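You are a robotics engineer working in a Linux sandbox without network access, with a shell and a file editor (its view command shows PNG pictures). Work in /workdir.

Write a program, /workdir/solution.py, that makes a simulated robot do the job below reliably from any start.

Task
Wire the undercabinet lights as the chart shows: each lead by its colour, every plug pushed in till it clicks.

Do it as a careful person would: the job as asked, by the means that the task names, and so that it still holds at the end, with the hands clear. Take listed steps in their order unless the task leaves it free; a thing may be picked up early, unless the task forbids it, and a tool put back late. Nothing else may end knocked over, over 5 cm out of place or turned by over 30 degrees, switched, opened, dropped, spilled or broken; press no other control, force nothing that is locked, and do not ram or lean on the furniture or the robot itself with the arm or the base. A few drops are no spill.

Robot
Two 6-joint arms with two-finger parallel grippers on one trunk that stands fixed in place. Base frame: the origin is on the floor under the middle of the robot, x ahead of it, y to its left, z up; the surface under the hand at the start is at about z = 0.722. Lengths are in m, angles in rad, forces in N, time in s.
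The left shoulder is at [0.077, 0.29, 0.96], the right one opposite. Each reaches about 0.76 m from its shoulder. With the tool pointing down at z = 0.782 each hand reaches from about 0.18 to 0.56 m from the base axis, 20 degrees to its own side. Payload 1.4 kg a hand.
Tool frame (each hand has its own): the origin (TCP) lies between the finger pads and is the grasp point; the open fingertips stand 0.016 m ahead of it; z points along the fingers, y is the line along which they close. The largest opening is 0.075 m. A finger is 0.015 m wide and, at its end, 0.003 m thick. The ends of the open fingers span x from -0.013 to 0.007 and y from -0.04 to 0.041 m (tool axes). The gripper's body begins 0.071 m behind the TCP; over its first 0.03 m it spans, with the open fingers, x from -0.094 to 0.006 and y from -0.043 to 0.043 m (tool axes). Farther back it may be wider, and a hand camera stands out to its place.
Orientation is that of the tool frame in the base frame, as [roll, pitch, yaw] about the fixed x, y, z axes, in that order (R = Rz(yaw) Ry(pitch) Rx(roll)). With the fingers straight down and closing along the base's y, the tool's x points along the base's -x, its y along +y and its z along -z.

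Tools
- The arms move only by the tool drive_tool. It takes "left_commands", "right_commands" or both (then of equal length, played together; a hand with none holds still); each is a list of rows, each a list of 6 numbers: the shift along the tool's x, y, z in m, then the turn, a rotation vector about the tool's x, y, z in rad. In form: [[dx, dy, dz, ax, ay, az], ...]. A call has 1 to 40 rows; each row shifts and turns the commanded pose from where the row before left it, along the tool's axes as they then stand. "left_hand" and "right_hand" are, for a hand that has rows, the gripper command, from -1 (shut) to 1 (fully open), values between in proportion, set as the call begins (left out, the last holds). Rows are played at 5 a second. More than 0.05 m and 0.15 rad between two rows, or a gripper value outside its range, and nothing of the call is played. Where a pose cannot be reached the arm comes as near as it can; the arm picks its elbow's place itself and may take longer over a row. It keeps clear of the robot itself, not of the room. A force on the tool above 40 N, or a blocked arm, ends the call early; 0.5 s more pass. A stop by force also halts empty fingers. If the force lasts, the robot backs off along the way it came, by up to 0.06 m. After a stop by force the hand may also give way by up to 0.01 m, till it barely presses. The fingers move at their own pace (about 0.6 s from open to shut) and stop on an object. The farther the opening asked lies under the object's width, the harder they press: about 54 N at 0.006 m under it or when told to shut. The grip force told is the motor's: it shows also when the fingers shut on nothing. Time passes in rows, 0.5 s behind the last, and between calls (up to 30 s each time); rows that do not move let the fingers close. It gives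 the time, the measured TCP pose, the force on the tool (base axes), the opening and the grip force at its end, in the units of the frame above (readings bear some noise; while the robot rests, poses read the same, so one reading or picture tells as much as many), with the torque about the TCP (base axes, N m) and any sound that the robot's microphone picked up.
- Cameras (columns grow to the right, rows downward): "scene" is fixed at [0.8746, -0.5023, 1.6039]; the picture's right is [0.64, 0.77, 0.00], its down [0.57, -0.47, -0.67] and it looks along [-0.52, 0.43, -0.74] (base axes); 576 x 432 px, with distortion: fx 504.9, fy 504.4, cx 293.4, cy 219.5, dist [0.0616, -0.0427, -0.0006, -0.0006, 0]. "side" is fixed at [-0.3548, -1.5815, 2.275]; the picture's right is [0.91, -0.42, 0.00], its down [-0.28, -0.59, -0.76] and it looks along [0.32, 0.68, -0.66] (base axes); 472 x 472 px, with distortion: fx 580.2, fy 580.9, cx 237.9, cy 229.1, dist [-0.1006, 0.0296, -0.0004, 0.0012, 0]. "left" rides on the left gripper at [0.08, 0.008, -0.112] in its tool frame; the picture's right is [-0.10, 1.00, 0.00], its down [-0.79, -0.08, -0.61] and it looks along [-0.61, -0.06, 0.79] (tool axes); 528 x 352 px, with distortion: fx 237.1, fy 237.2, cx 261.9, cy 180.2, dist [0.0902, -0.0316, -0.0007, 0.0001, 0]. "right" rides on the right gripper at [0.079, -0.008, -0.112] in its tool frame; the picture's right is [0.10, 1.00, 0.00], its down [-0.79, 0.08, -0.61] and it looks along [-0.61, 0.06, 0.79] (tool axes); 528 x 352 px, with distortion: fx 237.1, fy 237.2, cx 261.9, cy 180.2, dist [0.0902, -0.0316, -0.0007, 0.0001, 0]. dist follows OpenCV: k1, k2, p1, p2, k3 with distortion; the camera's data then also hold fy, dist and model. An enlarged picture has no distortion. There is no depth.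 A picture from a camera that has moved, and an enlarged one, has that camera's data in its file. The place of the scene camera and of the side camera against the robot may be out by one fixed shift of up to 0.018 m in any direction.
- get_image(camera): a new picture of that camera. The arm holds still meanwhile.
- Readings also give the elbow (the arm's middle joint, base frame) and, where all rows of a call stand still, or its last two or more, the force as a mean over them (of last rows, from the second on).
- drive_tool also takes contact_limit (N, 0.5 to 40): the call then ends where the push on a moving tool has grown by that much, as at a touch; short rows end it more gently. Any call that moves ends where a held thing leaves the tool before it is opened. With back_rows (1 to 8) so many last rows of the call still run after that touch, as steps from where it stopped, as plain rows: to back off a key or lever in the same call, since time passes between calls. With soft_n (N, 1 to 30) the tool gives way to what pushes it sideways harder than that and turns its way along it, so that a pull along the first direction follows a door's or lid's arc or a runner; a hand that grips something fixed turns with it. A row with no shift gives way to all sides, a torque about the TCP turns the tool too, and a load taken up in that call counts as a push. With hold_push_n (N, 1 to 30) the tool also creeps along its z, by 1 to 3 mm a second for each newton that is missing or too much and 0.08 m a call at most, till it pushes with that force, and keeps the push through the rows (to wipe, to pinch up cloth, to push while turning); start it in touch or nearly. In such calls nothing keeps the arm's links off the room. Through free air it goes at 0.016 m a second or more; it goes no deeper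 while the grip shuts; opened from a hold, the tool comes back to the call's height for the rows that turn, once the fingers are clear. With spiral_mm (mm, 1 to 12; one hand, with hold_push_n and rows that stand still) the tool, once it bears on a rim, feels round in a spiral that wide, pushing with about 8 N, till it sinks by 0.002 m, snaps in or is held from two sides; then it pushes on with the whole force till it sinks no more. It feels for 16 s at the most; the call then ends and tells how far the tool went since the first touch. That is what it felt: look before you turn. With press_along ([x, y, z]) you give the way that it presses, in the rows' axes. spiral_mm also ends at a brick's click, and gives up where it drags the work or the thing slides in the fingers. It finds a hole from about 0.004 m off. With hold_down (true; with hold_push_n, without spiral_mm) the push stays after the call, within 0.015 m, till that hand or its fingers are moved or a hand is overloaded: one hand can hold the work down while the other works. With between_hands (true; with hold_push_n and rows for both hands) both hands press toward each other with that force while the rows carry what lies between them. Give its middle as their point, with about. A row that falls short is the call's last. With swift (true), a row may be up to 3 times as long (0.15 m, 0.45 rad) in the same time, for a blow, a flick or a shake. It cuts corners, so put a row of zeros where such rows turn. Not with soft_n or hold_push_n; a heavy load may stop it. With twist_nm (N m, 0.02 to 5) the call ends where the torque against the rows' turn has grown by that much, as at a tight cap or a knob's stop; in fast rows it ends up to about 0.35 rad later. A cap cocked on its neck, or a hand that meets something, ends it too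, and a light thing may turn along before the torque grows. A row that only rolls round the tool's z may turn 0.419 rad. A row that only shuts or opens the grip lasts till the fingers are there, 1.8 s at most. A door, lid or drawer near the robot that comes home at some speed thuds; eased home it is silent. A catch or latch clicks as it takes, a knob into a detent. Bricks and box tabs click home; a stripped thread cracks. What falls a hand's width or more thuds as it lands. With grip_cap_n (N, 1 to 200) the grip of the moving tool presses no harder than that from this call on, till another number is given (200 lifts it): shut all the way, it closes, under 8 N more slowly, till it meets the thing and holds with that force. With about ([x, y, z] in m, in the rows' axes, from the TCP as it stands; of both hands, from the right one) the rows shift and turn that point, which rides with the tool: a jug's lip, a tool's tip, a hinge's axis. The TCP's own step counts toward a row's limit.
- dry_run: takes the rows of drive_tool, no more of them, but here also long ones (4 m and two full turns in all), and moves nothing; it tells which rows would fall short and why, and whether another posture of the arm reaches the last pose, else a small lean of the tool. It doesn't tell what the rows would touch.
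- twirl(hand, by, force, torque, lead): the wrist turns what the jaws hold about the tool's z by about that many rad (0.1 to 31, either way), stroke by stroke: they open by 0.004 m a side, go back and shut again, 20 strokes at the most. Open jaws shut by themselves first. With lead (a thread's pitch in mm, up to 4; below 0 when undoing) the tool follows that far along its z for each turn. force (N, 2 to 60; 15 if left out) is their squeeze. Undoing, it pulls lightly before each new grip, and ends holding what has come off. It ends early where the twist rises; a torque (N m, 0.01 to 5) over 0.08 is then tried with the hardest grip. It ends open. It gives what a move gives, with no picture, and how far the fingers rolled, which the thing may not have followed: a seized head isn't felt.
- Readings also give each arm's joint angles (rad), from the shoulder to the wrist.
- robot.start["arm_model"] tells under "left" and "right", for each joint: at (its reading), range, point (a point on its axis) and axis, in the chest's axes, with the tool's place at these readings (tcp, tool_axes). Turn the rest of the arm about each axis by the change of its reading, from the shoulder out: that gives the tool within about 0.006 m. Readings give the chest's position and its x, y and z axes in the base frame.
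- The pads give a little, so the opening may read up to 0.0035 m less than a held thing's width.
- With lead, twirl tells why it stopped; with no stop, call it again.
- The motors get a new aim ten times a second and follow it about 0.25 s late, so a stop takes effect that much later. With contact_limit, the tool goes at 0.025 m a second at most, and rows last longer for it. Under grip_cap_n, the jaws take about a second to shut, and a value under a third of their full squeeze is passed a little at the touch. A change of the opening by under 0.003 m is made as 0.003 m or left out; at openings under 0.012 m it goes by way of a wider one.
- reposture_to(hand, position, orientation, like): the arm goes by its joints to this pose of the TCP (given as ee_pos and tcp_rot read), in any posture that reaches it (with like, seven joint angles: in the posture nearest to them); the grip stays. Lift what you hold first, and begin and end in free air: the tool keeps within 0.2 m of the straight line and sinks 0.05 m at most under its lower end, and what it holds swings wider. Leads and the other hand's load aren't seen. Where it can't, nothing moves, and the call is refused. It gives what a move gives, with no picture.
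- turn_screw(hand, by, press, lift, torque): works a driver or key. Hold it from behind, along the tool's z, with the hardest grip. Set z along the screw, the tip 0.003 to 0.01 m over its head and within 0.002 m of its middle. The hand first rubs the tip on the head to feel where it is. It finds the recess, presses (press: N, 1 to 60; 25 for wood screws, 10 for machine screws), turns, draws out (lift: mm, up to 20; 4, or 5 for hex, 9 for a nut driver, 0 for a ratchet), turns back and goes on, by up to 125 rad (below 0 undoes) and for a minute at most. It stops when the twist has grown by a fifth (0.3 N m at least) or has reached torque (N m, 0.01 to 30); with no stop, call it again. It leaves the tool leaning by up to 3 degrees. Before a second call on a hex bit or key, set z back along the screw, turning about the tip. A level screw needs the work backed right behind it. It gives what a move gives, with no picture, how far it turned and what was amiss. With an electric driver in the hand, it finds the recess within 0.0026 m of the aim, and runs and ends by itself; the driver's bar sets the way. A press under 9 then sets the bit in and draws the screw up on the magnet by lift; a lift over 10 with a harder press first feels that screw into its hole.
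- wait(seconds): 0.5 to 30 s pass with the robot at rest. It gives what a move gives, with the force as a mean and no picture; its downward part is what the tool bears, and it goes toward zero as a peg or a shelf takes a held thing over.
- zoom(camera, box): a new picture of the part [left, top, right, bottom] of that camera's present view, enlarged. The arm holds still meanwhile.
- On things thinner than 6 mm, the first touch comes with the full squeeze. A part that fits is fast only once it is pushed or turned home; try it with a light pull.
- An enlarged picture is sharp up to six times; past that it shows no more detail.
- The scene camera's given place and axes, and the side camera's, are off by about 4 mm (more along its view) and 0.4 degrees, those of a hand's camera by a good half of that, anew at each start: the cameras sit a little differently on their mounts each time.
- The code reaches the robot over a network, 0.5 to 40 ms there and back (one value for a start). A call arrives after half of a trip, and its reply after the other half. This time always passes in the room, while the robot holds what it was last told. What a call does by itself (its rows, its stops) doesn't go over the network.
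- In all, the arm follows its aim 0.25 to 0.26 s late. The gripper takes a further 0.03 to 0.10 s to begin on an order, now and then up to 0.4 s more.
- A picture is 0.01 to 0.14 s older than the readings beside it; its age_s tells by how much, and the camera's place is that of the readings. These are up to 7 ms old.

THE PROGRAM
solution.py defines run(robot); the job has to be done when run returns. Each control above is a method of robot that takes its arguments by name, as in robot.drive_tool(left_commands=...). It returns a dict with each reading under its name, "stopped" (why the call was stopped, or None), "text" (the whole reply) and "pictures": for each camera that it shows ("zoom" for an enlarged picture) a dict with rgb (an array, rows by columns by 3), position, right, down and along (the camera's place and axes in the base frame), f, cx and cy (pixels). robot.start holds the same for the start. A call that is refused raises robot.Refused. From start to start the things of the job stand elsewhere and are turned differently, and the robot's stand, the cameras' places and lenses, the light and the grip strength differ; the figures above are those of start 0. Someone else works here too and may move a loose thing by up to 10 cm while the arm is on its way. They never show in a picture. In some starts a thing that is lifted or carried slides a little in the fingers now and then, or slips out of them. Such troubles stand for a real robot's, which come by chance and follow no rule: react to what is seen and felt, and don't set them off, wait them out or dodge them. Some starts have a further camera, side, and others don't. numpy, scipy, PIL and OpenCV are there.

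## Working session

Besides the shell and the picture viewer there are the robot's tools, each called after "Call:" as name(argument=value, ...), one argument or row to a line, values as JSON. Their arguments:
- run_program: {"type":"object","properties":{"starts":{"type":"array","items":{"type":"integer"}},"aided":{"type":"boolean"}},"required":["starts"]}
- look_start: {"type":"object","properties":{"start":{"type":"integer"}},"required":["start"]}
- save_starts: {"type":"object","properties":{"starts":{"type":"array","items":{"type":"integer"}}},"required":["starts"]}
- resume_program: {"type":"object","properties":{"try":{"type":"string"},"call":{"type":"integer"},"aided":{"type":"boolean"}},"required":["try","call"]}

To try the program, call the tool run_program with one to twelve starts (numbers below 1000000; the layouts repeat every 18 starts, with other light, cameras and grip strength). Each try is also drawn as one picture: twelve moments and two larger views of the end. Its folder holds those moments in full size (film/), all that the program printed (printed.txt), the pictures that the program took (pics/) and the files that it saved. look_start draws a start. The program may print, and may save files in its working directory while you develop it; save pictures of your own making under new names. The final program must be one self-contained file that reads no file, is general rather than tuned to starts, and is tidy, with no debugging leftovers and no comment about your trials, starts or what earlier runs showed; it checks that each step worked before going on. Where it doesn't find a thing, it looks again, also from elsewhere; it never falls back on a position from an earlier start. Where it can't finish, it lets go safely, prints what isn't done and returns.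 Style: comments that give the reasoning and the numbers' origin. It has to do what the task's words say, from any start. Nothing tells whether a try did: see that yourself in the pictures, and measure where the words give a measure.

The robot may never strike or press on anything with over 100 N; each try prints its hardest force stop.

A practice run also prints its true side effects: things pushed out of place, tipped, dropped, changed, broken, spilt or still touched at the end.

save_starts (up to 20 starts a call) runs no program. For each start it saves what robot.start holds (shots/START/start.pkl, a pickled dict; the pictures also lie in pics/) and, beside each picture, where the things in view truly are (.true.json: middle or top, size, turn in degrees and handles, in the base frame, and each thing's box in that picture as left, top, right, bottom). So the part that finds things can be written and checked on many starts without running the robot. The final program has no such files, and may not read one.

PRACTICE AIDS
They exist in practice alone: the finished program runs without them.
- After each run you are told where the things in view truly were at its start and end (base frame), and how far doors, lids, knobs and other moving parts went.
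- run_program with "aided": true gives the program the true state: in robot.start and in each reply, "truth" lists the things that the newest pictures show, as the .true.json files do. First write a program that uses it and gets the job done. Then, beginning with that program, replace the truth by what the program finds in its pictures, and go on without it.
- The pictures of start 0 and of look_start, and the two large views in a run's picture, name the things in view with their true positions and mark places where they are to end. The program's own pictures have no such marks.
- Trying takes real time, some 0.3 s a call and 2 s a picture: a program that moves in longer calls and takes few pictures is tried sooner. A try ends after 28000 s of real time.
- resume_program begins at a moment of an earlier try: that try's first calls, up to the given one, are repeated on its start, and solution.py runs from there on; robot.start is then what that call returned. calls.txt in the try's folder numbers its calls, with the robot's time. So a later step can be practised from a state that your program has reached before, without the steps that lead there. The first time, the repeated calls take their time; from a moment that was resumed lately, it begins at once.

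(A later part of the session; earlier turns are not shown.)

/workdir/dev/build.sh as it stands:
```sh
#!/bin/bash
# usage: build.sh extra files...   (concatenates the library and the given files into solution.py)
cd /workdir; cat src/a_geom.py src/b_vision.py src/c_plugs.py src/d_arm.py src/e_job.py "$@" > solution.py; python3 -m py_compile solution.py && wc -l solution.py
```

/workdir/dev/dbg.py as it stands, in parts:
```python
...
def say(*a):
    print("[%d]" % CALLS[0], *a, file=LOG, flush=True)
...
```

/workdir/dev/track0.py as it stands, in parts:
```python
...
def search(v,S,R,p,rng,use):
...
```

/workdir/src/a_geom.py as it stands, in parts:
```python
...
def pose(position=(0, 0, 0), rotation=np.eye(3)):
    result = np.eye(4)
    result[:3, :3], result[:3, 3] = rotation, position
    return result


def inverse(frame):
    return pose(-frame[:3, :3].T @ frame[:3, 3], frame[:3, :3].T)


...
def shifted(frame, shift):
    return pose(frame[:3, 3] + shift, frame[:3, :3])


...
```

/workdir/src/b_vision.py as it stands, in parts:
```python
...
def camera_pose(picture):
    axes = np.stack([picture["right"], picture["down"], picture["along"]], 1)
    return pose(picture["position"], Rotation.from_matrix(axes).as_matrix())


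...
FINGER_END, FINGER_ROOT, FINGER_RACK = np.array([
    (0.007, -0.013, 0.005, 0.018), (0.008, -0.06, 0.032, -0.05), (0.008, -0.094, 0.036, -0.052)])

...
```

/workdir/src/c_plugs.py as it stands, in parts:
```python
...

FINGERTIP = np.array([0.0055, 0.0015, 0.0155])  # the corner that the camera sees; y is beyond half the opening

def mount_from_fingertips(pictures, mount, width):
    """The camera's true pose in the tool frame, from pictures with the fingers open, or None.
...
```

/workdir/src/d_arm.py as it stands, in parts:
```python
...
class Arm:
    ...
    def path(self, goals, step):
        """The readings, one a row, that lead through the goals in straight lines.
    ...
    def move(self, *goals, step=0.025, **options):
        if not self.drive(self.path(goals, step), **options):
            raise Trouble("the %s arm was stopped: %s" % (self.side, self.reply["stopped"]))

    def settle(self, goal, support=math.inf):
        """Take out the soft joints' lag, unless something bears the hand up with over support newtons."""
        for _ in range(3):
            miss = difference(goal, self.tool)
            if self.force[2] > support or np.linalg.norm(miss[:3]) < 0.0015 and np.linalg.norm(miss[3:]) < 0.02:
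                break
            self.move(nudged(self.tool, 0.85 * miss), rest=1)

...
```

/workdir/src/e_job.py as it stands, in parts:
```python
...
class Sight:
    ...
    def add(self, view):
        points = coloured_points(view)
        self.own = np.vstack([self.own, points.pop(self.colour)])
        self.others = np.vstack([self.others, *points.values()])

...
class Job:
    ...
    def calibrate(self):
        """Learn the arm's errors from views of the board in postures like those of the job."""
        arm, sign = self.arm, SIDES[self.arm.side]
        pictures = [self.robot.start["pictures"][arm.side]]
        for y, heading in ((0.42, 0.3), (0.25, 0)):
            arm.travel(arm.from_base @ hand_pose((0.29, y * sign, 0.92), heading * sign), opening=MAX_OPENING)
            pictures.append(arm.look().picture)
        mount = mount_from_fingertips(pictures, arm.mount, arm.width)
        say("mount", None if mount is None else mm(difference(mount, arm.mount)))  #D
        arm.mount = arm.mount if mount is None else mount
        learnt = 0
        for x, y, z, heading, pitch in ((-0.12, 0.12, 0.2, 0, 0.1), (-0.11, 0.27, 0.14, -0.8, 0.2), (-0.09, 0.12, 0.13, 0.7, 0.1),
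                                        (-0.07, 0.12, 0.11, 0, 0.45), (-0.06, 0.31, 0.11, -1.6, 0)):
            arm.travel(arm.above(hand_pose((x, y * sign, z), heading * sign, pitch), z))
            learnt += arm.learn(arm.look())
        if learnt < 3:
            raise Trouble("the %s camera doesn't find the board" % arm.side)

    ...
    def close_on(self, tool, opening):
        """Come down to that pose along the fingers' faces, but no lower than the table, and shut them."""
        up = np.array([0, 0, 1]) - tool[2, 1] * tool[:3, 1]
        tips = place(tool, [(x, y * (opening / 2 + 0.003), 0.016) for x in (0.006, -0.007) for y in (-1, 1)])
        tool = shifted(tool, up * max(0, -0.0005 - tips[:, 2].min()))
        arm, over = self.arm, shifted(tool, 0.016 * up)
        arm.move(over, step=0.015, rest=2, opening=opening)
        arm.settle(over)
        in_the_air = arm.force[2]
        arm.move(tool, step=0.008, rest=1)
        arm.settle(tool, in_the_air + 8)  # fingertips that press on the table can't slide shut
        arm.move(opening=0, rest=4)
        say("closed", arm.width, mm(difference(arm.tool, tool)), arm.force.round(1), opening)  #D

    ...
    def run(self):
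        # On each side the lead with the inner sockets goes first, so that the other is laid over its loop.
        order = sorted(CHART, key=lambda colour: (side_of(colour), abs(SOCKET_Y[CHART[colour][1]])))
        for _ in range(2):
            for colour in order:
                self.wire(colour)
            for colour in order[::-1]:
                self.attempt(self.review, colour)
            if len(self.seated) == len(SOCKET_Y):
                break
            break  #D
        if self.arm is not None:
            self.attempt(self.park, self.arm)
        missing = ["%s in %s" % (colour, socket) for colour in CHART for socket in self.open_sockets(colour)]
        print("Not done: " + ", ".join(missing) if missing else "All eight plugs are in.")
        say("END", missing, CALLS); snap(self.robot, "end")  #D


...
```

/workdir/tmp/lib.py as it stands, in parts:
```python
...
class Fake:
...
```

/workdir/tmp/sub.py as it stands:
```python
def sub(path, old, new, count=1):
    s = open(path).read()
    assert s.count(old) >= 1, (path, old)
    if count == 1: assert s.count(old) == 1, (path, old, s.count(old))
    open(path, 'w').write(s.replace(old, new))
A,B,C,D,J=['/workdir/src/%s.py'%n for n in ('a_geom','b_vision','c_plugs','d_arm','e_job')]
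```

View /workdir/tmp/m.jpg

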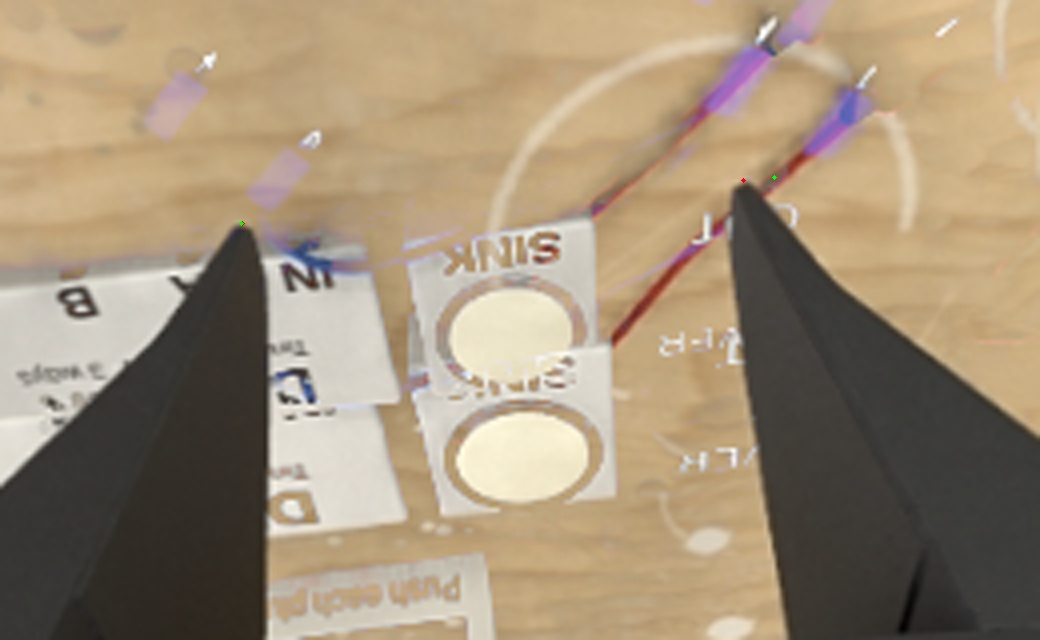

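```bash
cd /workdir && cat > tmp/t32.py <<'EOF'
import json,os,re
exec(open('/workdir/tmp/lib.py').read())
def load(p):
    d=json.load(open(p+'.json')); d['rgb']=cv2.imread(p+'.png')[...,::-1].copy(); return d
data=[]
seen=set()
for R in sorted(glob.glob('/workdir/runs/021_start*')+glob.glob('/workdir/runs/018_start*')+glob.glob('/workdir/runs/01[67]_start*')):
    n=int(R.split('start')[1])
    if n in seen: continue
    seen.add(n)
    st=Fake(n).start
    for side in ('left','right'):
        fs=sorted(glob.glob(R+'/pics/*_%s.png'%side))[:8]
        pics=[load(f[:-4]) for f in fs]
        read=pose(st[side+'_ee_pos'],Rotation.from_euler('xyz',st[side+'_tcp_rot']).as_matrix())
        mount=inverse(read)@camera_pose(st['pictures'][side])
        a=mount_from_fingertips(pics[:3],mount,0.0749); b=mount_from_fingertips(pics,mount,0.0749); c=mount_from_fingertips(pics[3:],mount,0.0749)
        f=lambda m: None if m is None else ((inverse(mount)@m)[:3,3]*1e3).round(1)
        print(n,side,f(a),f(b),f(c), [os.path.basename(x)[:3] for x in fs][-1])
        data.append((n,side,pics,mount,b))
pickle.dump(data,open('/workdir/tmp/mounts.pkl','wb'))
B=np.array([(inverse(m)@b)[:3,3]*1e3 for n,s,p,m,b in data if b is not None]); print(B.mean(0),B.std(0))
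EOF
python3 tmp/t32.py
```

```text
0 left [-1.4  2.4 -4.4] [-1.4  2.4 -4.4] [-1.4  2.4 -4.3] 019
0 right [1.8 0.9 5. ] [1.8 0.8 5.1] [1.8 0.9 4.9] 336
17 left [-0.   2.5  1.5] [-0.   2.6  1.5] [-0.   2.6  1.5] 019
17 right [-0.4 -1.   1.6] [-0.4 -0.9  1.5] [-0.4 -0.9  1.4] 418
3 left [-1.9 -0.9  1.4] [-1.9 -0.9  1.4] [-4.6 -1.9 11.8] 019
3 right [1.6 2.  1.2] [1.6 2.  1.2] [1.7 2.  1.3] 395
4 left [2.5 2.1 4.3] [2.5 2.1 4.3] [2.5 2.1 4.3] 019
4 right [-0.1  0.6 -1.5] [-0.   0.6 -1.6] None 299
5 left [ 1.8 -2.3  5.2] [ 1.8 -2.3  5.1] [ 1.8 -2.3  5.1] 019
5 right [2.2 0.5 2.3] [2.2 0.5 2.3] [2.3 0.6 2.2] 293
6 left [-2.7  2.6  4.4] [-2.7  2.6  4.3] [-2.8  2.7  4.1] 019
6 right [0.9 1.3 2.6] [0.9 1.3 2.5] [0.9 1.1 2.5] 287
1 left [-3.2 -3.1  4. ] [-3.2 -3.2  4.1] [-3.2 -3.1  4.2] 019
1 right [ 1.3 -2.  -1.4] [ 1.3 -1.9 -1.7] [ 1.3 -1.9 -1.7] 076
13 left [-1.   0.8  0.8] [-1.   0.8  0.8] [-1.1  0.8  0.7] 019
13 right [ 1.7 -0.2  2.1] [ 1.7 -0.2  2.1] [ 1.7 -0.2  2.1] 079
16 left [1.6 2.2 0. ] [1.6 2.2 0. ] [1.6 2.2 0. ] 019
16 right [ 0.5 -0.6  5.2] [ 0.5 -0.5  5. ] [ 0.6 -0.5  5.3] 073
2 left [ 0.  -1.9  2.1] [ 0.  -1.9  2.1] [ 0.  -1.9  2.1] 019
2 right [-0.  -1.3  5. ] [-0.1 -1.3  4.9] [-0.  -1.3  4.9] 073
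21 left [-2.1 -1.   9.3] [-0.1 -0.6  1.4] [-3.4 -1.9 13.9] 019
21 right [-0.4 -2.6  3.6] [-0.5 -2.6  3.6] [-0.4 -2.5  3.7] 081
23 left [-1.4 -0.6 -0.9] [-1.5 -0.6 -1. ] [-1.5 -0.6 -1.1] 019
23 right [ 0.7 -1.1 -1.3] [ 0.8 -1.1 -1.4] [ 0.8 -1.1 -1.5] 077
26 left [-0.6 -1.1 -1. ] [-0.6 -1.1 -0.9] [-0.7 -1.1 -1. ] 019
26 right [-1.3 -2.   0.2] [-1.3 -2.   0.3] [-1.3 -2.   0.3] 078
7 left [-0.3 -2.3  4.2] [-0.3 -2.3  4.1] [-0.3 -2.3  4.1] 019
7 right [-2.1 -2.3  9. ] [-2.1 -2.2  8.9] [-2.  -2.2  9. ] 073
8 left [ 0.3 -0.2 -0.1] [ 0.3 -0.2 -0.1] [ 0.4 -0.2 -0.3] 019
8 right [-1.6  0.2 -0.5] [-1.5  0.1 -0.5] [-1.5  0.1 -0.7] 080
9 left [-1.4  0.7  2.6] [-1.5  0.7  2.5] [-1.4  0.8  2.4] 019
9 right [1.4 1.6 0.2] [1.4 1.6 0.1] [1.4 1.5 0.2] 076
10 left [1.3 0.1 3.7] [1.3 0.1 3.7] [1.2 0.1 3.9] 019
10 right [-0.9  1.2  3. ] [-0.9  1.2  2.8] [-0.9  1.3  2.9] 074
[-0.0385 -0.1271  1.8866] [1.4429 1.6369 2.6031]
```

```bash
cd /workdir && cat > tmp/e1.py <<'EOF'
exec(open('tmp/sub.py').read())
sub(C, "FINGERTIP = np.array([0.0055, 0.0015, 0.0155])", "FINGERTIP = np.array([0.0055, 0.002, 0.0155])")
sub(B, "(0.008, -0.06, 0.032, -0.05)", "(0.008, -0.072, 0.032, -0.05)")
sub(J, """        for y, heading in ((0.42, 0.3), (0.25, 0)):
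""", """        for y, heading in ((0.42, 1), (0.35, -1), (0.25, 0)):  # turned aside, the camera has bare table behind the tips
""")
sub(J, """        arm.settle(tool, in_the_air + 8)  # fingertips that press on the table can't slide shut
""", """        arm.settle(tool, in_the_air + 6)
        for _ in range(4):
            if arm.force[2] > in_the_air + 6:  # fingertips that press on the table can't slide shut
                say("backing off", arm.force[2], in_the_air)  #D
                arm.move(shifted(arm.tool, 0.0015 * up), rest=1)
""")
sub(J, """            break  #D
""", "")
EOF
python3 tmp/e1.py && dev/build.sh dev/dbg.py
```

```text
1690 solution.py
```

Call:
run_program(
  starts=[1,2,21,5,7,8,9,10,11,12,13,14],
  aided=true,
)

```text
start 1: the program ran to its end; ended at 758 s after 609 calls; force stops 0; side effects: none; picture: runs/028_start1/film.png
truly, at the start (base frame, m): red lead middle [0.596, 0.629, 0.725]; red plug middle [0.477, 0.574, 0.729], turned -56.0 degrees; red plug middle [0.5, 0.539, 0.729], turned -56.0 degrees; blue lead middle [0.572, 0.456, 0.725]; blue plug middle [0.442, 0.472, 0.729], turned -88.0 degrees; blue plug middle [0.443, 0.43, 0.729], turned -88.0 degrees; green lead middle [0.436, -0.191, 0.725]; green plug middle [0.333, -0.11, 0.729], turned -119.0 degrees; green plug middle [0.312, -0.146, 0.729], turned -119.0 degrees; yellow lead middle [0.465, -0.339, 0.725]; yellow plug middle [0.341, -0.296, 0.729], turned -100.0 degrees; yellow plug middle [0.334, -0.337, 0.729], turned -100.0 degrees
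truly, at the end (base frame, m): red lead middle [0.344, 0.249, 0.738]; red plug middle [0.466, 0.172, 0.758], turned 90.0 degrees; red plug middle [0.466, 0.343, 0.758], turned 90.0 degrees; blue lead middle [0.347, 0.148, 0.736]; blue plug middle [0.466, 0.08, 0.758], turned 60.0 degrees; blue plug middle [0.466, 0.248, 0.758], turned 90.0 degrees; green lead middle [0.342, 0.014, 0.735]; green plug middle [0.466, -0.042, 0.758], turned 90.0 degrees; green plug middle [0.466, 0.034, 0.758], turned 90.0 degrees; yellow lead middle [0.355, 0.003, 0.739]; yellow plug middle [0.466, -0.13, 0.758], turned 90.0 degrees; yellow plug middle [0.466, 0.126, 0.757], turned 171.0 degrees
All eight plugs are in.

start 2: the program ran to its end; ended at 639 s after 515 calls; force stops 0; side effects: none; picture: runs/028_start2/film.png
truly, at the start (base frame, m): red lead middle [0.463, 0.491, 0.725]; red plug middle [0.332, 0.504, 0.729], turned -87.0 degrees; red plug middle [0.334, 0.462, 0.729], turned -87.0 degrees; blue lead middle [0.473, 0.394, 0.725]; blue plug middle [0.357, 0.332, 0.729], turned -53.0 degrees; blue plug middle [0.382, 0.298, 0.729], turned -53.0 degrees; green lead middle [0.396, -0.294, 0.725]; green plug middle [0.3, -0.203, 0.729], turned -124.0 degrees; green plug middle [0.277, -0.238, 0.729], turned -124.0 degrees; yellow lead middle [0.404, -0.408, 0.725]; yellow plug middle [0.273, -0.422, 0.729], turned -75.0 degrees; yellow plug middle [0.284, -0.462, 0.729], turned -75.0 degrees; wiring chart middle [0.72, 0.137, 0.855], turned -70.0 degrees
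truly, at the end (base frame, m): red lead middle [0.296, 0.145, 0.737]; red plug middle [0.416, 0.072, 0.758], turned 90.0 degrees; red plug middle [0.416, 0.243, 0.758], turned 90.0 degrees; blue lead middle [0.295, 0.059, 0.735]; blue plug middle [0.416, -0.02, 0.758], turned 90.0 degrees; blue plug middle [0.416, 0.148, 0.758], turned 90.0 degrees; green lead middle [0.292, -0.086, 0.735]; green plug middle [0.416, -0.142, 0.758], turned 90.0 degrees; green plug middle [0.416, -0.066, 0.758], turned 90.0 degrees; yellow lead middle [0.305, -0.102, 0.739]; yellow plug middle [0.416, -0.23, 0.758], turned 90.0 degrees; yellow plug middle [0.416, 0.026, 0.758], turned 90.0 degrees
All eight plugs are in.

start 21: the program ran to its end; ended at 621 s after 498 calls; force stops 0; side effects: none; picture: runs/028_start21/film.png
truly, at the start (base frame, m): red lead middle [0.408, 0.5, 0.725]; red plug middle [0.302, 0.578, 0.729], turned -117.0 degrees; red plug middle [0.283, 0.541, 0.729], turned -117.0 degrees; blue lead middle [0.412, 0.251, 0.749]; blue plug middle [0.38, 0.374, 0.729], turned -121.0 degrees; blue plug middle [0.358, 0.338, 0.729], turned -121.0 degrees; green lead middle [0.423, -0.199, 0.725]; green plug middle [0.293, -0.166, 0.729], turned -86.0 degrees; green plug middle [0.296, -0.208, 0.729], turned -86.0 degrees; yellow lead middle [0.554, -0.298, 0.725]; yellow plug middle [0.423, -0.286, 0.729], turned -86.0 degrees; yellow plug middle [0.426, -0.328, 0.729], turned -86.0 degrees
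truly, at the end (base frame, m): red lead middle [0.295, 0.256, 0.737]; red plug middle [0.416, 0.172, 0.758], turned 90.0 degrees; red plug middle [0.416, 0.343, 0.758], turned 90.0 degrees; blue lead middle [0.312, 0.202, 0.737]; blue plug middle [0.416, 0.08, 0.758], turned 90.0 degrees; blue plug middle [0.416, 0.248, 0.758], turned 90.0 degrees; green lead middle [0.298, 0.031, 0.735]; green plug middle [0.416, -0.042, 0.758], turned 90.0 degrees; green plug middle [0.416, 0.034, 0.758], turned 90.0 degrees; yellow lead middle [0.305, 0.001, 0.739]; yellow plug middle [0.416, -0.13, 0.758], turned 90.0 degrees; yellow plug middle [0.416, 0.126, 0.758], turned 90.0 degrees
All eight plugs are in.

start 5: the program ran to its end; ended at 672 s after 531 calls; force stops 0; side effects: none; picture: runs/028_start5/film.png
truly, at the start (base frame, m): red lead middle [0.56, 0.331, 0.725]; red plug middle [0.439, 0.382, 0.729], turned -104.0 degrees; red plug middle [0.429, 0.342, 0.729], turned -104.0 degrees; blue lead middle [0.392, 0.195, 0.725]; blue plug middle [0.267, 0.153, 0.729], turned -62.0 degrees; blue plug middle [0.287, 0.116, 0.729], turned -62.0 degrees; green lead middle [0.394, -0.466, 0.725]; green plug middle [0.296, -0.378, 0.729], turned -123.0 degrees; green plug middle [0.273, -0.413, 0.729], turned -123.0 degrees; yellow lead middle [0.398, -0.437, 0.727]; yellow plug middle [0.28, -0.488, 0.729], turned -57.0 degrees; yellow plug middle [0.303, -0.523, 0.729], turned -57.0 degrees
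truly, at the end (base frame, m): red lead middle [0.347, 0.04, 0.74]; red plug middle [0.466, -0.028, 0.758], turned 77.0 degrees; red plug middle [0.466, 0.143, 0.758], turned 90.0 degrees; blue lead middle [0.345, -0.042, 0.735]; blue plug middle [0.466, -0.12, 0.758], turned 90.0 degrees; blue plug middle [0.466, 0.048, 0.758], turned 90.0 degrees; green lead middle [0.343, -0.184, 0.735]; green plug middle [0.466, -0.242, 0.758], turned 89.0 degrees; green plug middle [0.466, -0.166, 0.758], turned 90.0 degrees; yellow lead middle [0.355, -0.207, 0.74]; yellow plug middle [0.466, -0.33, 0.758], turned 90.0 degrees; yellow plug middle [0.466, -0.074, 0.758], turned 90.0 degrees
All eight plugs are in.

start 7: the program ran to its end; ended at 772 s after 605 calls; force stops 0; side effects: none; picture: runs/028_start7/film.png
truly, at the start (base frame, m): red lead middle [0.552, 0.377, 0.725]; red plug middle [0.42, 0.379, 0.729], turned -82.0 degrees; red plug middle [0.426, 0.338, 0.729], turned -82.0 degrees; blue lead middle [0.447, 0.3, 0.725]; blue plug middle [0.316, 0.299, 0.729], turned -80.0 degrees; blue plug middle [0.323, 0.258, 0.729], turned -80.0 degrees; green lead middle [0.432, -0.373, 0.725]; green plug middle [0.32, -0.299, 0.729], turned -90.0 degrees; green plug middle [0.32, -0.341, 0.729], turned -90.0 degrees; yellow lead middle [0.396, -0.511, 0.725]; yellow plug middle [0.271, -0.471, 0.729], turned -98.0 degrees; yellow plug middle [0.265, -0.513, 0.729], turned -98.0 degrees
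truly, at the end (base frame, m): red lead middle [0.344, 0.045, 0.742]; red plug middle [0.466, -0.028, 0.758], turned 31.0 degrees; red plug middle [0.466, 0.143, 0.758], turned 90.0 degrees; blue lead middle [0.346, -0.051, 0.737]; blue plug middle [0.466, -0.12, 0.758], turned 70.0 degrees; blue plug middle [0.466, 0.048, 0.758], turned 91.0 degrees; green lead middle [0.357, -0.155, 0.735]; green plug middle [0.466, -0.242, 0.758], turned 90.0 degrees; green plug middle [0.466, -0.166, 0.758], turned 90.0 degrees; yellow lead middle [0.36, -0.188, 0.737]; yellow plug middle [0.465, -0.33, 0.758], turned 89.0 degrees; yellow plug middle [0.466, -0.074, 0.758], turned 72.0 degrees
Trying anew: the yellow plug isn't where it was seen
All eight plugs are in.

start 8: the program ran to its end; ended at 660 s after 532 calls; force stops 0; side effects: none; picture: runs/028_start8/film.png
truly, at the start (base frame, m): red lead middle [0.552, 0.393, 0.725]; red plug middle [0.429, 0.44, 0.729], turned -101.0 degrees; red plug middle [0.42, 0.399, 0.729], turned -101.0 degrees; blue lead middle [0.375, 0.341, 0.725]; blue plug middle [0.263, 0.402, 0.729], turned -118.0 degrees; blue plug middle [0.244, 0.365, 0.729], turned -118.0 degrees; green lead middle [0.451, -0.313, 0.726]; green plug middle [0.319, -0.297, 0.729], turned -81.0 degrees; green plug middle [0.325, -0.338, 0.729], turned -81.0 degrees; yellow lead middle [0.36, -0.374, 0.725]; yellow plug middle [0.233, -0.409, 0.729], turned -65.0 degrees; yellow plug middle [0.25, -0.447, 0.729], turned -65.0 degrees
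truly, at the end (base frame, m): red lead middle [0.298, 0.137, 0.739]; red plug middle [0.416, 0.072, 0.758], turned 98.0 degrees; red plug middle [0.416, 0.243, 0.758], turned 90.0 degrees; blue lead middle [0.299, 0.041, 0.737]; blue plug middle [0.416, -0.02, 0.758], turned 76.0 degrees; blue plug middle [0.416, 0.148, 0.758], turned 91.0 degrees; green lead middle [0.294, -0.082, 0.735]; green plug middle [0.416, -0.142, 0.758], turned 90.0 degrees; green plug middle [0.416, -0.066, 0.758], turned 90.0 degrees; yellow lead middle [0.305, -0.103, 0.74]; yellow plug middle [0.416, -0.23, 0.758], turned 90.0 degrees; yellow plug middle [0.416, 0.026, 0.758], turned 90.0 degrees
All eight plugs are in.

start 9: the program ran to its end; ended at 650 s after 524 calls; force stops 0; side effects: none; picture: runs/028_start9/film.png
truly, at the start (base frame, m): red lead middle [0.402, 0.548, 0.725]; red plug middle [0.277, 0.505, 0.729], turned -62.0 degrees; red plug middle [0.297, 0.468, 0.729], turned -62.0 degrees; blue lead middle [0.447, 0.39, 0.725]; blue plug middle [0.319, 0.422, 0.729], turned -95.0 degrees; blue plug middle [0.316, 0.38, 0.729], turned -95.0 degrees; green lead middle [0.486, -0.312, 0.725]; green plug middle [0.38, -0.235, 0.729], turned -117.0 degrees; green plug middle [0.36, -0.272, 0.729], turned -117.0 degrees; yellow lead middle [0.395, -0.442, 0.725]; yellow plug middle [0.3, -0.35, 0.729], turned -125.0 degrees; yellow plug middle [0.276, -0.385, 0.729], turned -125.0 degrees
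truly, at the end (base frame, m): red lead middle [0.345, 0.194, 0.737]; red plug middle [0.466, 0.122, 0.758], turned 90.0 degrees; red plug middle [0.466, 0.293, 0.758], turned 90.0 degrees; blue lead middle [0.348, 0.097, 0.736]; blue plug middle [0.466, 0.03, 0.758], turned 78.0 degrees; blue plug middle [0.466, 0.198, 0.758], turned 90.0 degrees; green lead middle [0.342, -0.035, 0.735]; green plug middle [0.466, -0.092, 0.758], turned 90.0 degrees; green plug middle [0.466, -0.016, 0.758], turned 90.0 degrees; yellow lead middle [0.355, -0.05, 0.74]; yellow plug middle [0.466, -0.18, 0.758], turned 90.0 degrees; yellow plug middle [0.466, 0.076, 0.758], turned 91.0 degrees
All eight plugs are in.

start 10: the program ran to its end; ended at 625 s after 511 calls; force stops 0; side effects: none; picture: runs/028_start10/film.png
truly, at the start (base frame, m): red lead middle [0.414, 0.519, 0.725]; red plug middle [0.292, 0.569, 0.729], turned -103.0 degrees; red plug middle [0.283, 0.528, 0.729], turned -103.0 degrees; blue lead middle [0.489, 0.421, 0.725]; blue plug middle [0.374, 0.458, 0.729], turned -117.0 degrees; blue plug middle [0.355, 0.421, 0.729], turned -117.0 degrees; green lead middle [0.483, -0.222, 0.725]; green plug middle [0.362, -0.164, 0.729], turned -99.0 degrees; green plug middle [0.356, -0.205, 0.729], turned -99.0 degrees; yellow lead middle [0.486, -0.297, 0.725]; yellow plug middle [0.356, -0.273, 0.729], turned -91.0 degrees; yellow plug middle [0.355, -0.315, 0.729], turned -91.0 degrees
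truly, at the end (base frame, m): red lead middle [0.295, 0.245, 0.737]; red plug middle [0.416, 0.172, 0.758], turned 90.0 degrees; red plug middle [0.416, 0.343, 0.758], turned 91.0 degrees; blue lead middle [0.299, 0.143, 0.734]; blue plug middle [0.416, 0.08, 0.758], turned 90.0 degrees; blue plug middle [0.416, 0.248, 0.758], turned 90.0 degrees; green lead middle [0.295, 0.025, 0.735]; green plug middle [0.416, -0.042, 0.758], turned 90.0 degrees; green plug middle [0.416, 0.034, 0.758], turned 90.0 degrees; yellow lead middle [0.307, 0.004, 0.738]; yellow plug middle [0.416, -0.13, 0.758], turned 90.0 degrees; yellow plug middle [0.416, 0.126, 0.758], turned 85.0 degrees
All eight plugs are in.

start 11: the program ran to its end; ended at 746 s after 600 calls; force stops 0; side effects: none; picture: runs/028_start11/film.png
truly, at the start (base frame, m): red lead middle [0.554, 0.586, 0.725]; red plug middle [0.423, 0.594, 0.729], turned -84.0 degrees; red plug middle [0.427, 0.552, 0.729], turned -84.0 degrees; blue lead middle [0.392, 0.459, 0.725]; blue plug middle [0.261, 0.446, 0.729], turned -75.0 degrees; blue plug middle [0.272, 0.406, 0.729], turned -75.0 degrees; green lead middle [0.381, -0.18, 0.725]; green plug middle [0.252, -0.148, 0.729], turned -69.0 degrees; green plug middle [0.267, -0.187, 0.729], turned -69.0 degrees; yellow lead middle [0.509, -0.332, 0.725]; yellow plug middle [0.378, -0.347, 0.729], turned -74.0 degrees; yellow plug middle [0.389, -0.387, 0.729], turned -74.0 degrees
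truly, at the end (base frame, m): red lead middle [0.398, 0.268, 0.765]; red plug middle [0.416, 0.343, 0.758], turned 90.0 degrees; red plug middle [0.416, 0.172, 0.758], turned -115.0 degrees; blue lead middle [0.295, 0.157, 0.735]; blue plug middle [0.416, 0.08, 0.758], turned 89.0 degrees; blue plug middle [0.416, 0.248, 0.758], turned 90.0 degrees; green lead middle [0.303, 0.039, 0.735]; green plug middle [0.416, -0.042, 0.758], turned 90.0 degrees; green plug middle [0.416, 0.034, 0.758], turned 90.0 degrees; yellow lead middle [0.308, 0.006, 0.737]; yellow plug middle [0.416, -0.13, 0.758], turned 90.0 degrees; yellow plug middle [0.416, 0.126, 0.758], turned 3.0 degrees
Trying anew: a place is out of the left arm's reach
Trying anew: a place is out of the left arm's reach
All eight plugs are in.

start 12: the program ran to its end; ended at 652 s after 526 calls; force stops 0; side effects: none; picture: runs/028_start12/film.png
truly, at the start (base frame, m): red lead middle [0.371, 0.495, 0.725]; red plug middle [0.246, 0.454, 0.729], turned -63.0 degrees; red plug middle [0.266, 0.417, 0.729], turned -63.0 degrees; blue lead middle [0.42, 0.319, 0.725]; blue plug middle [0.296, 0.345, 0.729], turned -102.0 degrees; blue plug middle [0.287, 0.303, 0.729], turned -102.0 degrees; green lead middle [0.365, -0.278, 0.725]; green plug middle [0.239, -0.23, 0.729], turned -84.0 degrees; green plug middle [0.244, -0.271, 0.729], turned -84.0 degrees; yellow lead middle [0.44, -0.432, 0.725]; yellow plug middle [0.308, -0.433, 0.729], turned -80.0 degrees; yellow plug middle [0.315, -0.474, 0.729], turned -80.0 degrees; wiring chart middle [0.668, -0.064, 0.855], turned -93.0 degrees
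truly, at the end (base frame, m): red lead middle [0.295, 0.144, 0.742]; red plug middle [0.416, 0.072, 0.758], turned -52.0 degrees; red plug middle [0.416, 0.243, 0.758], turned 90.0 degrees; blue lead middle [0.297, 0.048, 0.735]; blue plug middle [0.416, -0.02, 0.758], turned 90.0 degrees; blue plug middle [0.416, 0.148, 0.758], turned 90.0 degrees; green lead middle [0.298, -0.07, 0.735]; green plug middle [0.416, -0.142, 0.758], turned 90.0 degrees; green plug middle [0.416, -0.066, 0.758], turned 90.0 degrees; yellow lead middle [0.306, -0.101, 0.739]; yellow plug middle [0.416, -0.23, 0.758], turned 90.0 degrees; yellow plug middle [0.416, 0.026, 0.758], turned 90.0 degrees
All eight plugs are in.

start 13: the program ran to its end; ended at 631 s after 514 calls; force stops 0; side effects: none; picture: runs/028_start13/film.png
truly, at the start (base frame, m): red lead middle [0.541, 0.332, 0.725]; red plug middle [0.411, 0.355, 0.729], turned -91.0 degrees; red plug middle [0.411, 0.313, 0.729], turned -91.0 degrees; blue lead middle [0.425, 0.308, 0.751]; blue plug middle [0.313, 0.365, 0.729], turned -104.0 degrees; blue plug middle [0.302, 0.324, 0.729], turned -104.0 degrees; green lead middle [0.419, -0.342, 0.725]; green plug middle [0.304, -0.277, 0.729], turned -110.0 degrees; green plug middle [0.289, -0.316, 0.729], turned -110.0 degrees; yellow lead middle [0.545, -0.511, 0.725]; yellow plug middle [0.425, -0.459, 0.729], turned -104.0 degrees; yellow plug middle [0.414, -0.5, 0.729], turned -104.0 degrees
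truly, at the end (base frame, m): red lead middle [0.295, 0.146, 0.737]; red plug middle [0.416, 0.072, 0.758], turned 90.0 degrees; red plug middle [0.416, 0.243, 0.758], turned 90.0 degrees; blue lead middle [0.298, 0.048, 0.736]; blue plug middle [0.416, -0.02, 0.758], turned 80.0 degrees; blue plug middle [0.416, 0.147, 0.758], turned 60.0 degrees; green lead middle [0.292, -0.085, 0.735]; green plug middle [0.416, -0.142, 0.758], turned 90.0 degrees; green plug middle [0.416, -0.066, 0.758], turned 90.0 degrees; yellow lead middle [0.305, -0.101, 0.739]; yellow plug middle [0.416, -0.23, 0.758], turned 90.0 degrees; yellow plug middle [0.416, 0.026, 0.758], turned 90.0 degrees
All eight plugs are in.

start 14: the program ran to its end; ended at 778 s after 635 calls; force stops 0; side effects: none; picture: runs/028_start14/film.png
truly, at the start (base frame, m): red lead middle [0.444, 0.53, 0.725]; red plug middle [0.312, 0.521, 0.729], turned -77.0 degrees; red plug middle [0.321, 0.48, 0.729], turned -77.0 degrees; blue lead middle [0.369, 0.389, 0.725]; blue plug middle [0.247, 0.437, 0.729], turned -103.0 degrees; blue plug middle [0.237, 0.396, 0.729], turned -103.0 degrees; green lead middle [0.366, -0.287, 0.725]; green plug middle [0.236, -0.267, 0.729], turned -89.0 degrees; green plug middle [0.236, -0.309, 0.729], turned -89.0 degrees; yellow lead middle [0.56, -0.404, 0.725]; yellow plug middle [0.431, -0.377, 0.729], turned -92.0 degrees; yellow plug middle [0.43, -0.419, 0.729], turned -92.0 degrees
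truly, at the end (base frame, m): red lead middle [0.296, 0.192, 0.739]; red plug middle [0.415, 0.122, 0.757], turned 1.0 degrees; red plug middle [0.416, 0.293, 0.758], turned 90.0 degrees; blue lead middle [0.295, 0.109, 0.735]; blue plug middle [0.416, 0.03, 0.758], turned 90.0 degrees; blue plug middle [0.416, 0.198, 0.758], turned 91.0 degrees; green lead middle [0.298, -0.022, 0.738]; green plug middle [0.416, -0.092, 0.758], turned 90.0 degrees; green plug middle [0.416, -0.016, 0.758], turned 99.0 degrees; yellow lead middle [0.306, -0.045, 0.739]; yellow plug middle [0.416, -0.18, 0.758], turned 90.0 degrees; yellow plug middle [0.416, 0.076, 0.758], turned -90.0 degrees
Trying anew: no grip suits the yellow plug as it lies
All eight plugs are in.
```

```bash
cd /workdir; for s in 1 2 21 5 7 8 9 10 11 12 13 14; do f=runs/028_start$s/log.txt; echo "start $s: seated $(grep -c '\] SEATED' $f) missed $(grep -c MISSED $f) depth0 $(grep -c 'DEPTH 0 ' $f) d35 $(grep -c 'DEPTH 0.0035' $f) d5 $(grep -c 'DEPTH 0.005' $f) snaps $(grep -c 'heard' $f) backoff $(grep -c backing $f) stops $(grep -c STOPPED $f) nolearn $(grep -c 'learn failed' $f) closed $(grep -c closed $f) landing $(grep -c landing $f) cord $(grep -c 'BY CORD' $f)"; done; grep -h "INSPECT" runs/028_start*/log.txt | awk '{print}' | sed 's/truth.*//' | python3 -c "
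import sys,re
import numpy as np
X=[]
for l in sys.stdin:
    m=re.search(r'INSPECT (.*?) \[(.*?)\] (\S+)',l); v=[float(a) for a in m.group(2).split()]; X.append(v+[float(m.group(3))])
    if v[0]<-0.1 or float(m.group(3))<0.6: print(l.strip())
X=np.array(X); print(len(X), X.mean(0).round(2), X.std(0).round(2))"
```

```text
start 1: seated 8 missed 0 depth0 8 d35 1 d5 0 snaps 8 backoff 0 stops 0 nolearn 3 closed 16 landing 4 cord 0
start 2: seated 8 missed 0 depth0 8 d35 1 d5 0 snaps 8 backoff 1 stops 0 nolearn 0 closed 12 landing 4 cord 0
start 21: seated 8 missed 0 depth0 8 d35 0 d5 0 snaps 8 backoff 0 stops 0 nolearn 0 closed 12 landing 4 cord 0
start 5: seated 8 missed 0 depth0 8 d35 2 d5 0 snaps 8 backoff 0 stops 0 nolearn 0 closed 12 landing 4 cord 0
start 7: seated 8 missed 0 depth0 8 d35 3 d5 1 snaps 8 backoff 1 stops 0 nolearn 0 closed 13 landing 5 cord 0
start 8: seated 8 missed 0 depth0 8 d35 1 d5 0 snaps 8 backoff 4 stops 0 nolearn 0 closed 12 landing 4 cord 0
start 9: seated 8 missed 0 depth0 8 d35 2 d5 0 snaps 8 backoff 1 stops 0 nolearn 0 closed 12 landing 4 cord 0
start 10: seated 8 missed 0 depth0 8 d35 0 d5 0 snaps 8 backoff 5 stops 0 nolearn 0 closed 12 landing 4 cord 0
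start 11: seated 8 missed 0 depth0 8 d35 0 d5 0 snaps 8 backoff 1 stops 0 nolearn 0 closed 14 landing 6 cord 1
start 12: seated 8 missed 0 depth0 8 d35 1 d5 0 snaps 8 backoff 4 stops 1 nolearn 0 closed 12 landing 4 cord 0
start 13: seated 8 missed 0 depth0 8 d35 0 d5 0 snaps 8 backoff 0 stops 0 nolearn 0 closed 12 landing 4 cord 0
start 14: seated 8 missed 0 depth0 8 d35 1 d5 0 snaps 8 backoff 6 stops 0 nolearn 0 closed 16 landing 4 cord 0
[195] INSPECT DIMMER IN [ 0.8  0.2  0.   4.6 -1.2  0.4] 0.57 hole 0.0
[438] INSPECT DIMMER A [-1.2  0.5  0.   8.5 -2.5  1.3] 0.61 hole 0.0
[461] INSPECT DIMMER A [-1.   0.2  0.1 -4.1 -3.2 -0.2] 0.57 hole 0.0
[530] INSPECT BAR [ 0.4  0.2  0.  -7.2 -0.4 -0.4] 0.58 hole 0.0
[533] INSPECT DIMMER A [-0.8 -0.1  0.1 82.5 -1.6  1.6] 0.55 hole 0.0
[561] INSPECT DIMMER A [-0.5  0.4  0.   7.6 -1.3  1.2] 0.62 hole 0.0
[598] INSPECT DIMMER IN [ 0.7  0.1  0.   5.9 -0.8  0.4] 0.57 hole 0.0
[601] INSPECT DRIVER OUT [ 0.9  0.2 -0.   9.8 -0.6  0.5] 0.56 hole 0.0
[198] INSPECT DIMMER IN [ 0.8  0.2  0.   5.5 -0.5  0.4] 0.57 hole 0.0
[241] INSPECT DRIVER OUT [ 0.8  0.1  0.   8.3 -0.6  0.9] 0.58 hole 0.0
[440] INSPECT DIMMER A [ 0.7  0.6  0.1 -9.4 -0.3 -1.3] 0.51 hole 0.0
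[487] INSPECT DIMMER A [ 0.3  0.5  0.  -8.7 -0.4 -0.4] 0.54 hole 0.0
[490] INSPECT BAR [ 0.5  0.2  0.1 -7.8 -1.3 -0.7] 0.56 hole 0.0
[496] INSPECT RANGE [ 0.4  0.6  0.1 -3.7 -1.4 -0.4] 0.58 hole 0.0
[500] INSPECT DIMMER IN [ 0.7  0.2  0.   6.1 -0.7  0.3] 0.54 hole 0.0
[503] INSPECT DRIVER OUT [ 0.9  0.   0.   7.8 -0.6  0.8] 0.56 hole 0.0
[322] INSPECT DRIVER OUT [ 1.   0.2  0.   8.3 -0.6  0.1] 0.58 hole 0.0
[528] INSPECT DIMMER A [ 0.7  0.6  0.1 -4.  -0.6 -0.1] 0.53 hole 0.0
[573] INSPECT BAR [ 0.4  0.1  0.  -6.8 -0.7 -0.5] 0.59 hole 0.0
[576] INSPECT DIMMER A [ 0.5  0.4  0.  -6.7 -0.5  0.1] 0.5 hole 0.0
[579] INSPECT BAR [ 0.3  0.2  0.  -6.7 -0.4 -0.4] 0.58 hole 0.0
[454] INSPECT DIMMER A [ 0.7  0.3  0.  -8.3 -0.3 -0.5] 0.43 hole 0.0
[499] INSPECT BAR [ 0.6  0.1  0.  -7.2 -0.2 -0.6] 0.54 hole 0.0
[502] INSPECT DIMMER A [ 0.5  0.4  0.  -8.4 -0.5 -0.4] 0.47 hole 0.0
[505] INSPECT BAR [ 0.8  0.3  0.  -7.  -0.5 -0.6] 0.5 hole 0.0
[197] INSPECT DIMMER IN [ 0.8  0.1  0.   4.6 -0.7  0.3] 0.57 hole 0.0
[240] INSPECT DRIVER OUT [ 0.8  0.4  0.   8.6 -0.3  0.3] 0.57 hole 0.0
[506] INSPECT DRIVER OUT [ 0.9  0.4 -0.   9.2 -0.   0.1] 0.54 hole 0.0
[208] INSPECT DIMMER IN [-0.8  0.4  0.1  3.8 -3.2  0.3] 0.71 hole 0.09375
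[233] INSPECT DIMMER IN [-0.8  0.4  0.1  3.2 -3.6  0.5] 0.78 hole 0.09375
[519] INSPECT DIMMER A [ 0.4  0.2  0.  -7.7 -0.5 -0.5] 0.52 hole 0.0
[561] INSPECT BAR [ 0.4  0.   0.  -7.4 -0.7 -0.8] 0.5 hole 0.0
[564] INSPECT DIMMER A [ 0.4 -0.   0.  -7.9 -0.8 -0.3] 0.46 hole 0.0
[567] INSPECT BAR [ 0.5  0.7  0.  10.8 -0.6  1.2] 0.58 hole 0.0
[577] INSPECT DIMMER IN [-0.8  0.6  0.1  3.5 -3.  -0.4] 0.8 hole 0.09375
[602] INSPECT DIMMER IN [-0.6  0.3  0.1  4.7 -3.2  0.3] 0.8 hole 0.0
[241] INSPECT DRIVER OUT [ 0.6  0.4  0.   8.1 -1.   0.1] 0.55 hole 0.0
[507] INSPECT DRIVER OUT [ 0.6  0.3  0.   8.  -1.1  0.1] 0.55 hole 0.0
[124] INSPECT SINK [ 0.6  0.1  0.1  2.5 -1.4  0.3] 0.59 hole 0.0
[430] INSPECT DIMMER A [ 0.7  0.5  0.  -3.9 -1.   0.1] 0.51 hole 0.0
[471] INSPECT BAR [ 0.4  0.2  0.  -7.6 -0.4 -0.6] 0.54 hole 0.0
[474] INSPECT DIMMER A [ 0.7  0.5  0.  -4.3 -1.   0.2] 0.52 hole 0.0
[477] INSPECT BAR [ 0.6  0.3  0.  -7.5 -0.8 -0.6] 0.58 hole 0.0
[208] INSPECT DIMMER IN [ 0.6  0.2  0.1  4.9 -1.5  0.6] 0.58 hole 0.0
[251] INSPECT DRIVER OUT [ 0.7  0.3  0.   8.9 -0.7  0.2] 0.59 hole 0.0
[510] INSPECT BAR [ 0.5  0.4  0.1 -5.5  0.1 -0.5] 0.59 hole 0.0
[520] INSPECT DIMMER IN [ 0.5  0.1  0.   5.9 -1.   0.4] 0.57 hole 0.0
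[578] INSPECT BAR [ 0.4  0.8  0.1 -4.7 -0.7 -1.7] 0.58 hole 0.0
[453] INSPECT DIMMER A [ 0.5  0.1  0.  -7.9 -0.4 -0.2] 0.52 hole 0.0
[497] INSPECT BAR [ 0.4  0.2  0.  -6.9 -0.2 -0.7] 0.53 hole 0.0
[500] INSPECT DIMMER A [ 0.4  0.1  0.  -7.  -0.6  0.4] 0.5 hole 0.0
[503] INSPECT BAR [ 0.6  0.2  0.  -8.2 -0.6 -0.9] 0.54 hole 0.0
[516] INSPECT DRIVER OUT [ 0.9  0.1  0.   6.7 -0.6  0.2] 0.56 hole 0.0
196 [ 0.54  0.28  0.06  0.93 -0.93 -0.05  0.66] [0.34 0.18 0.05 7.98 0.55 0.49 0.08]
```

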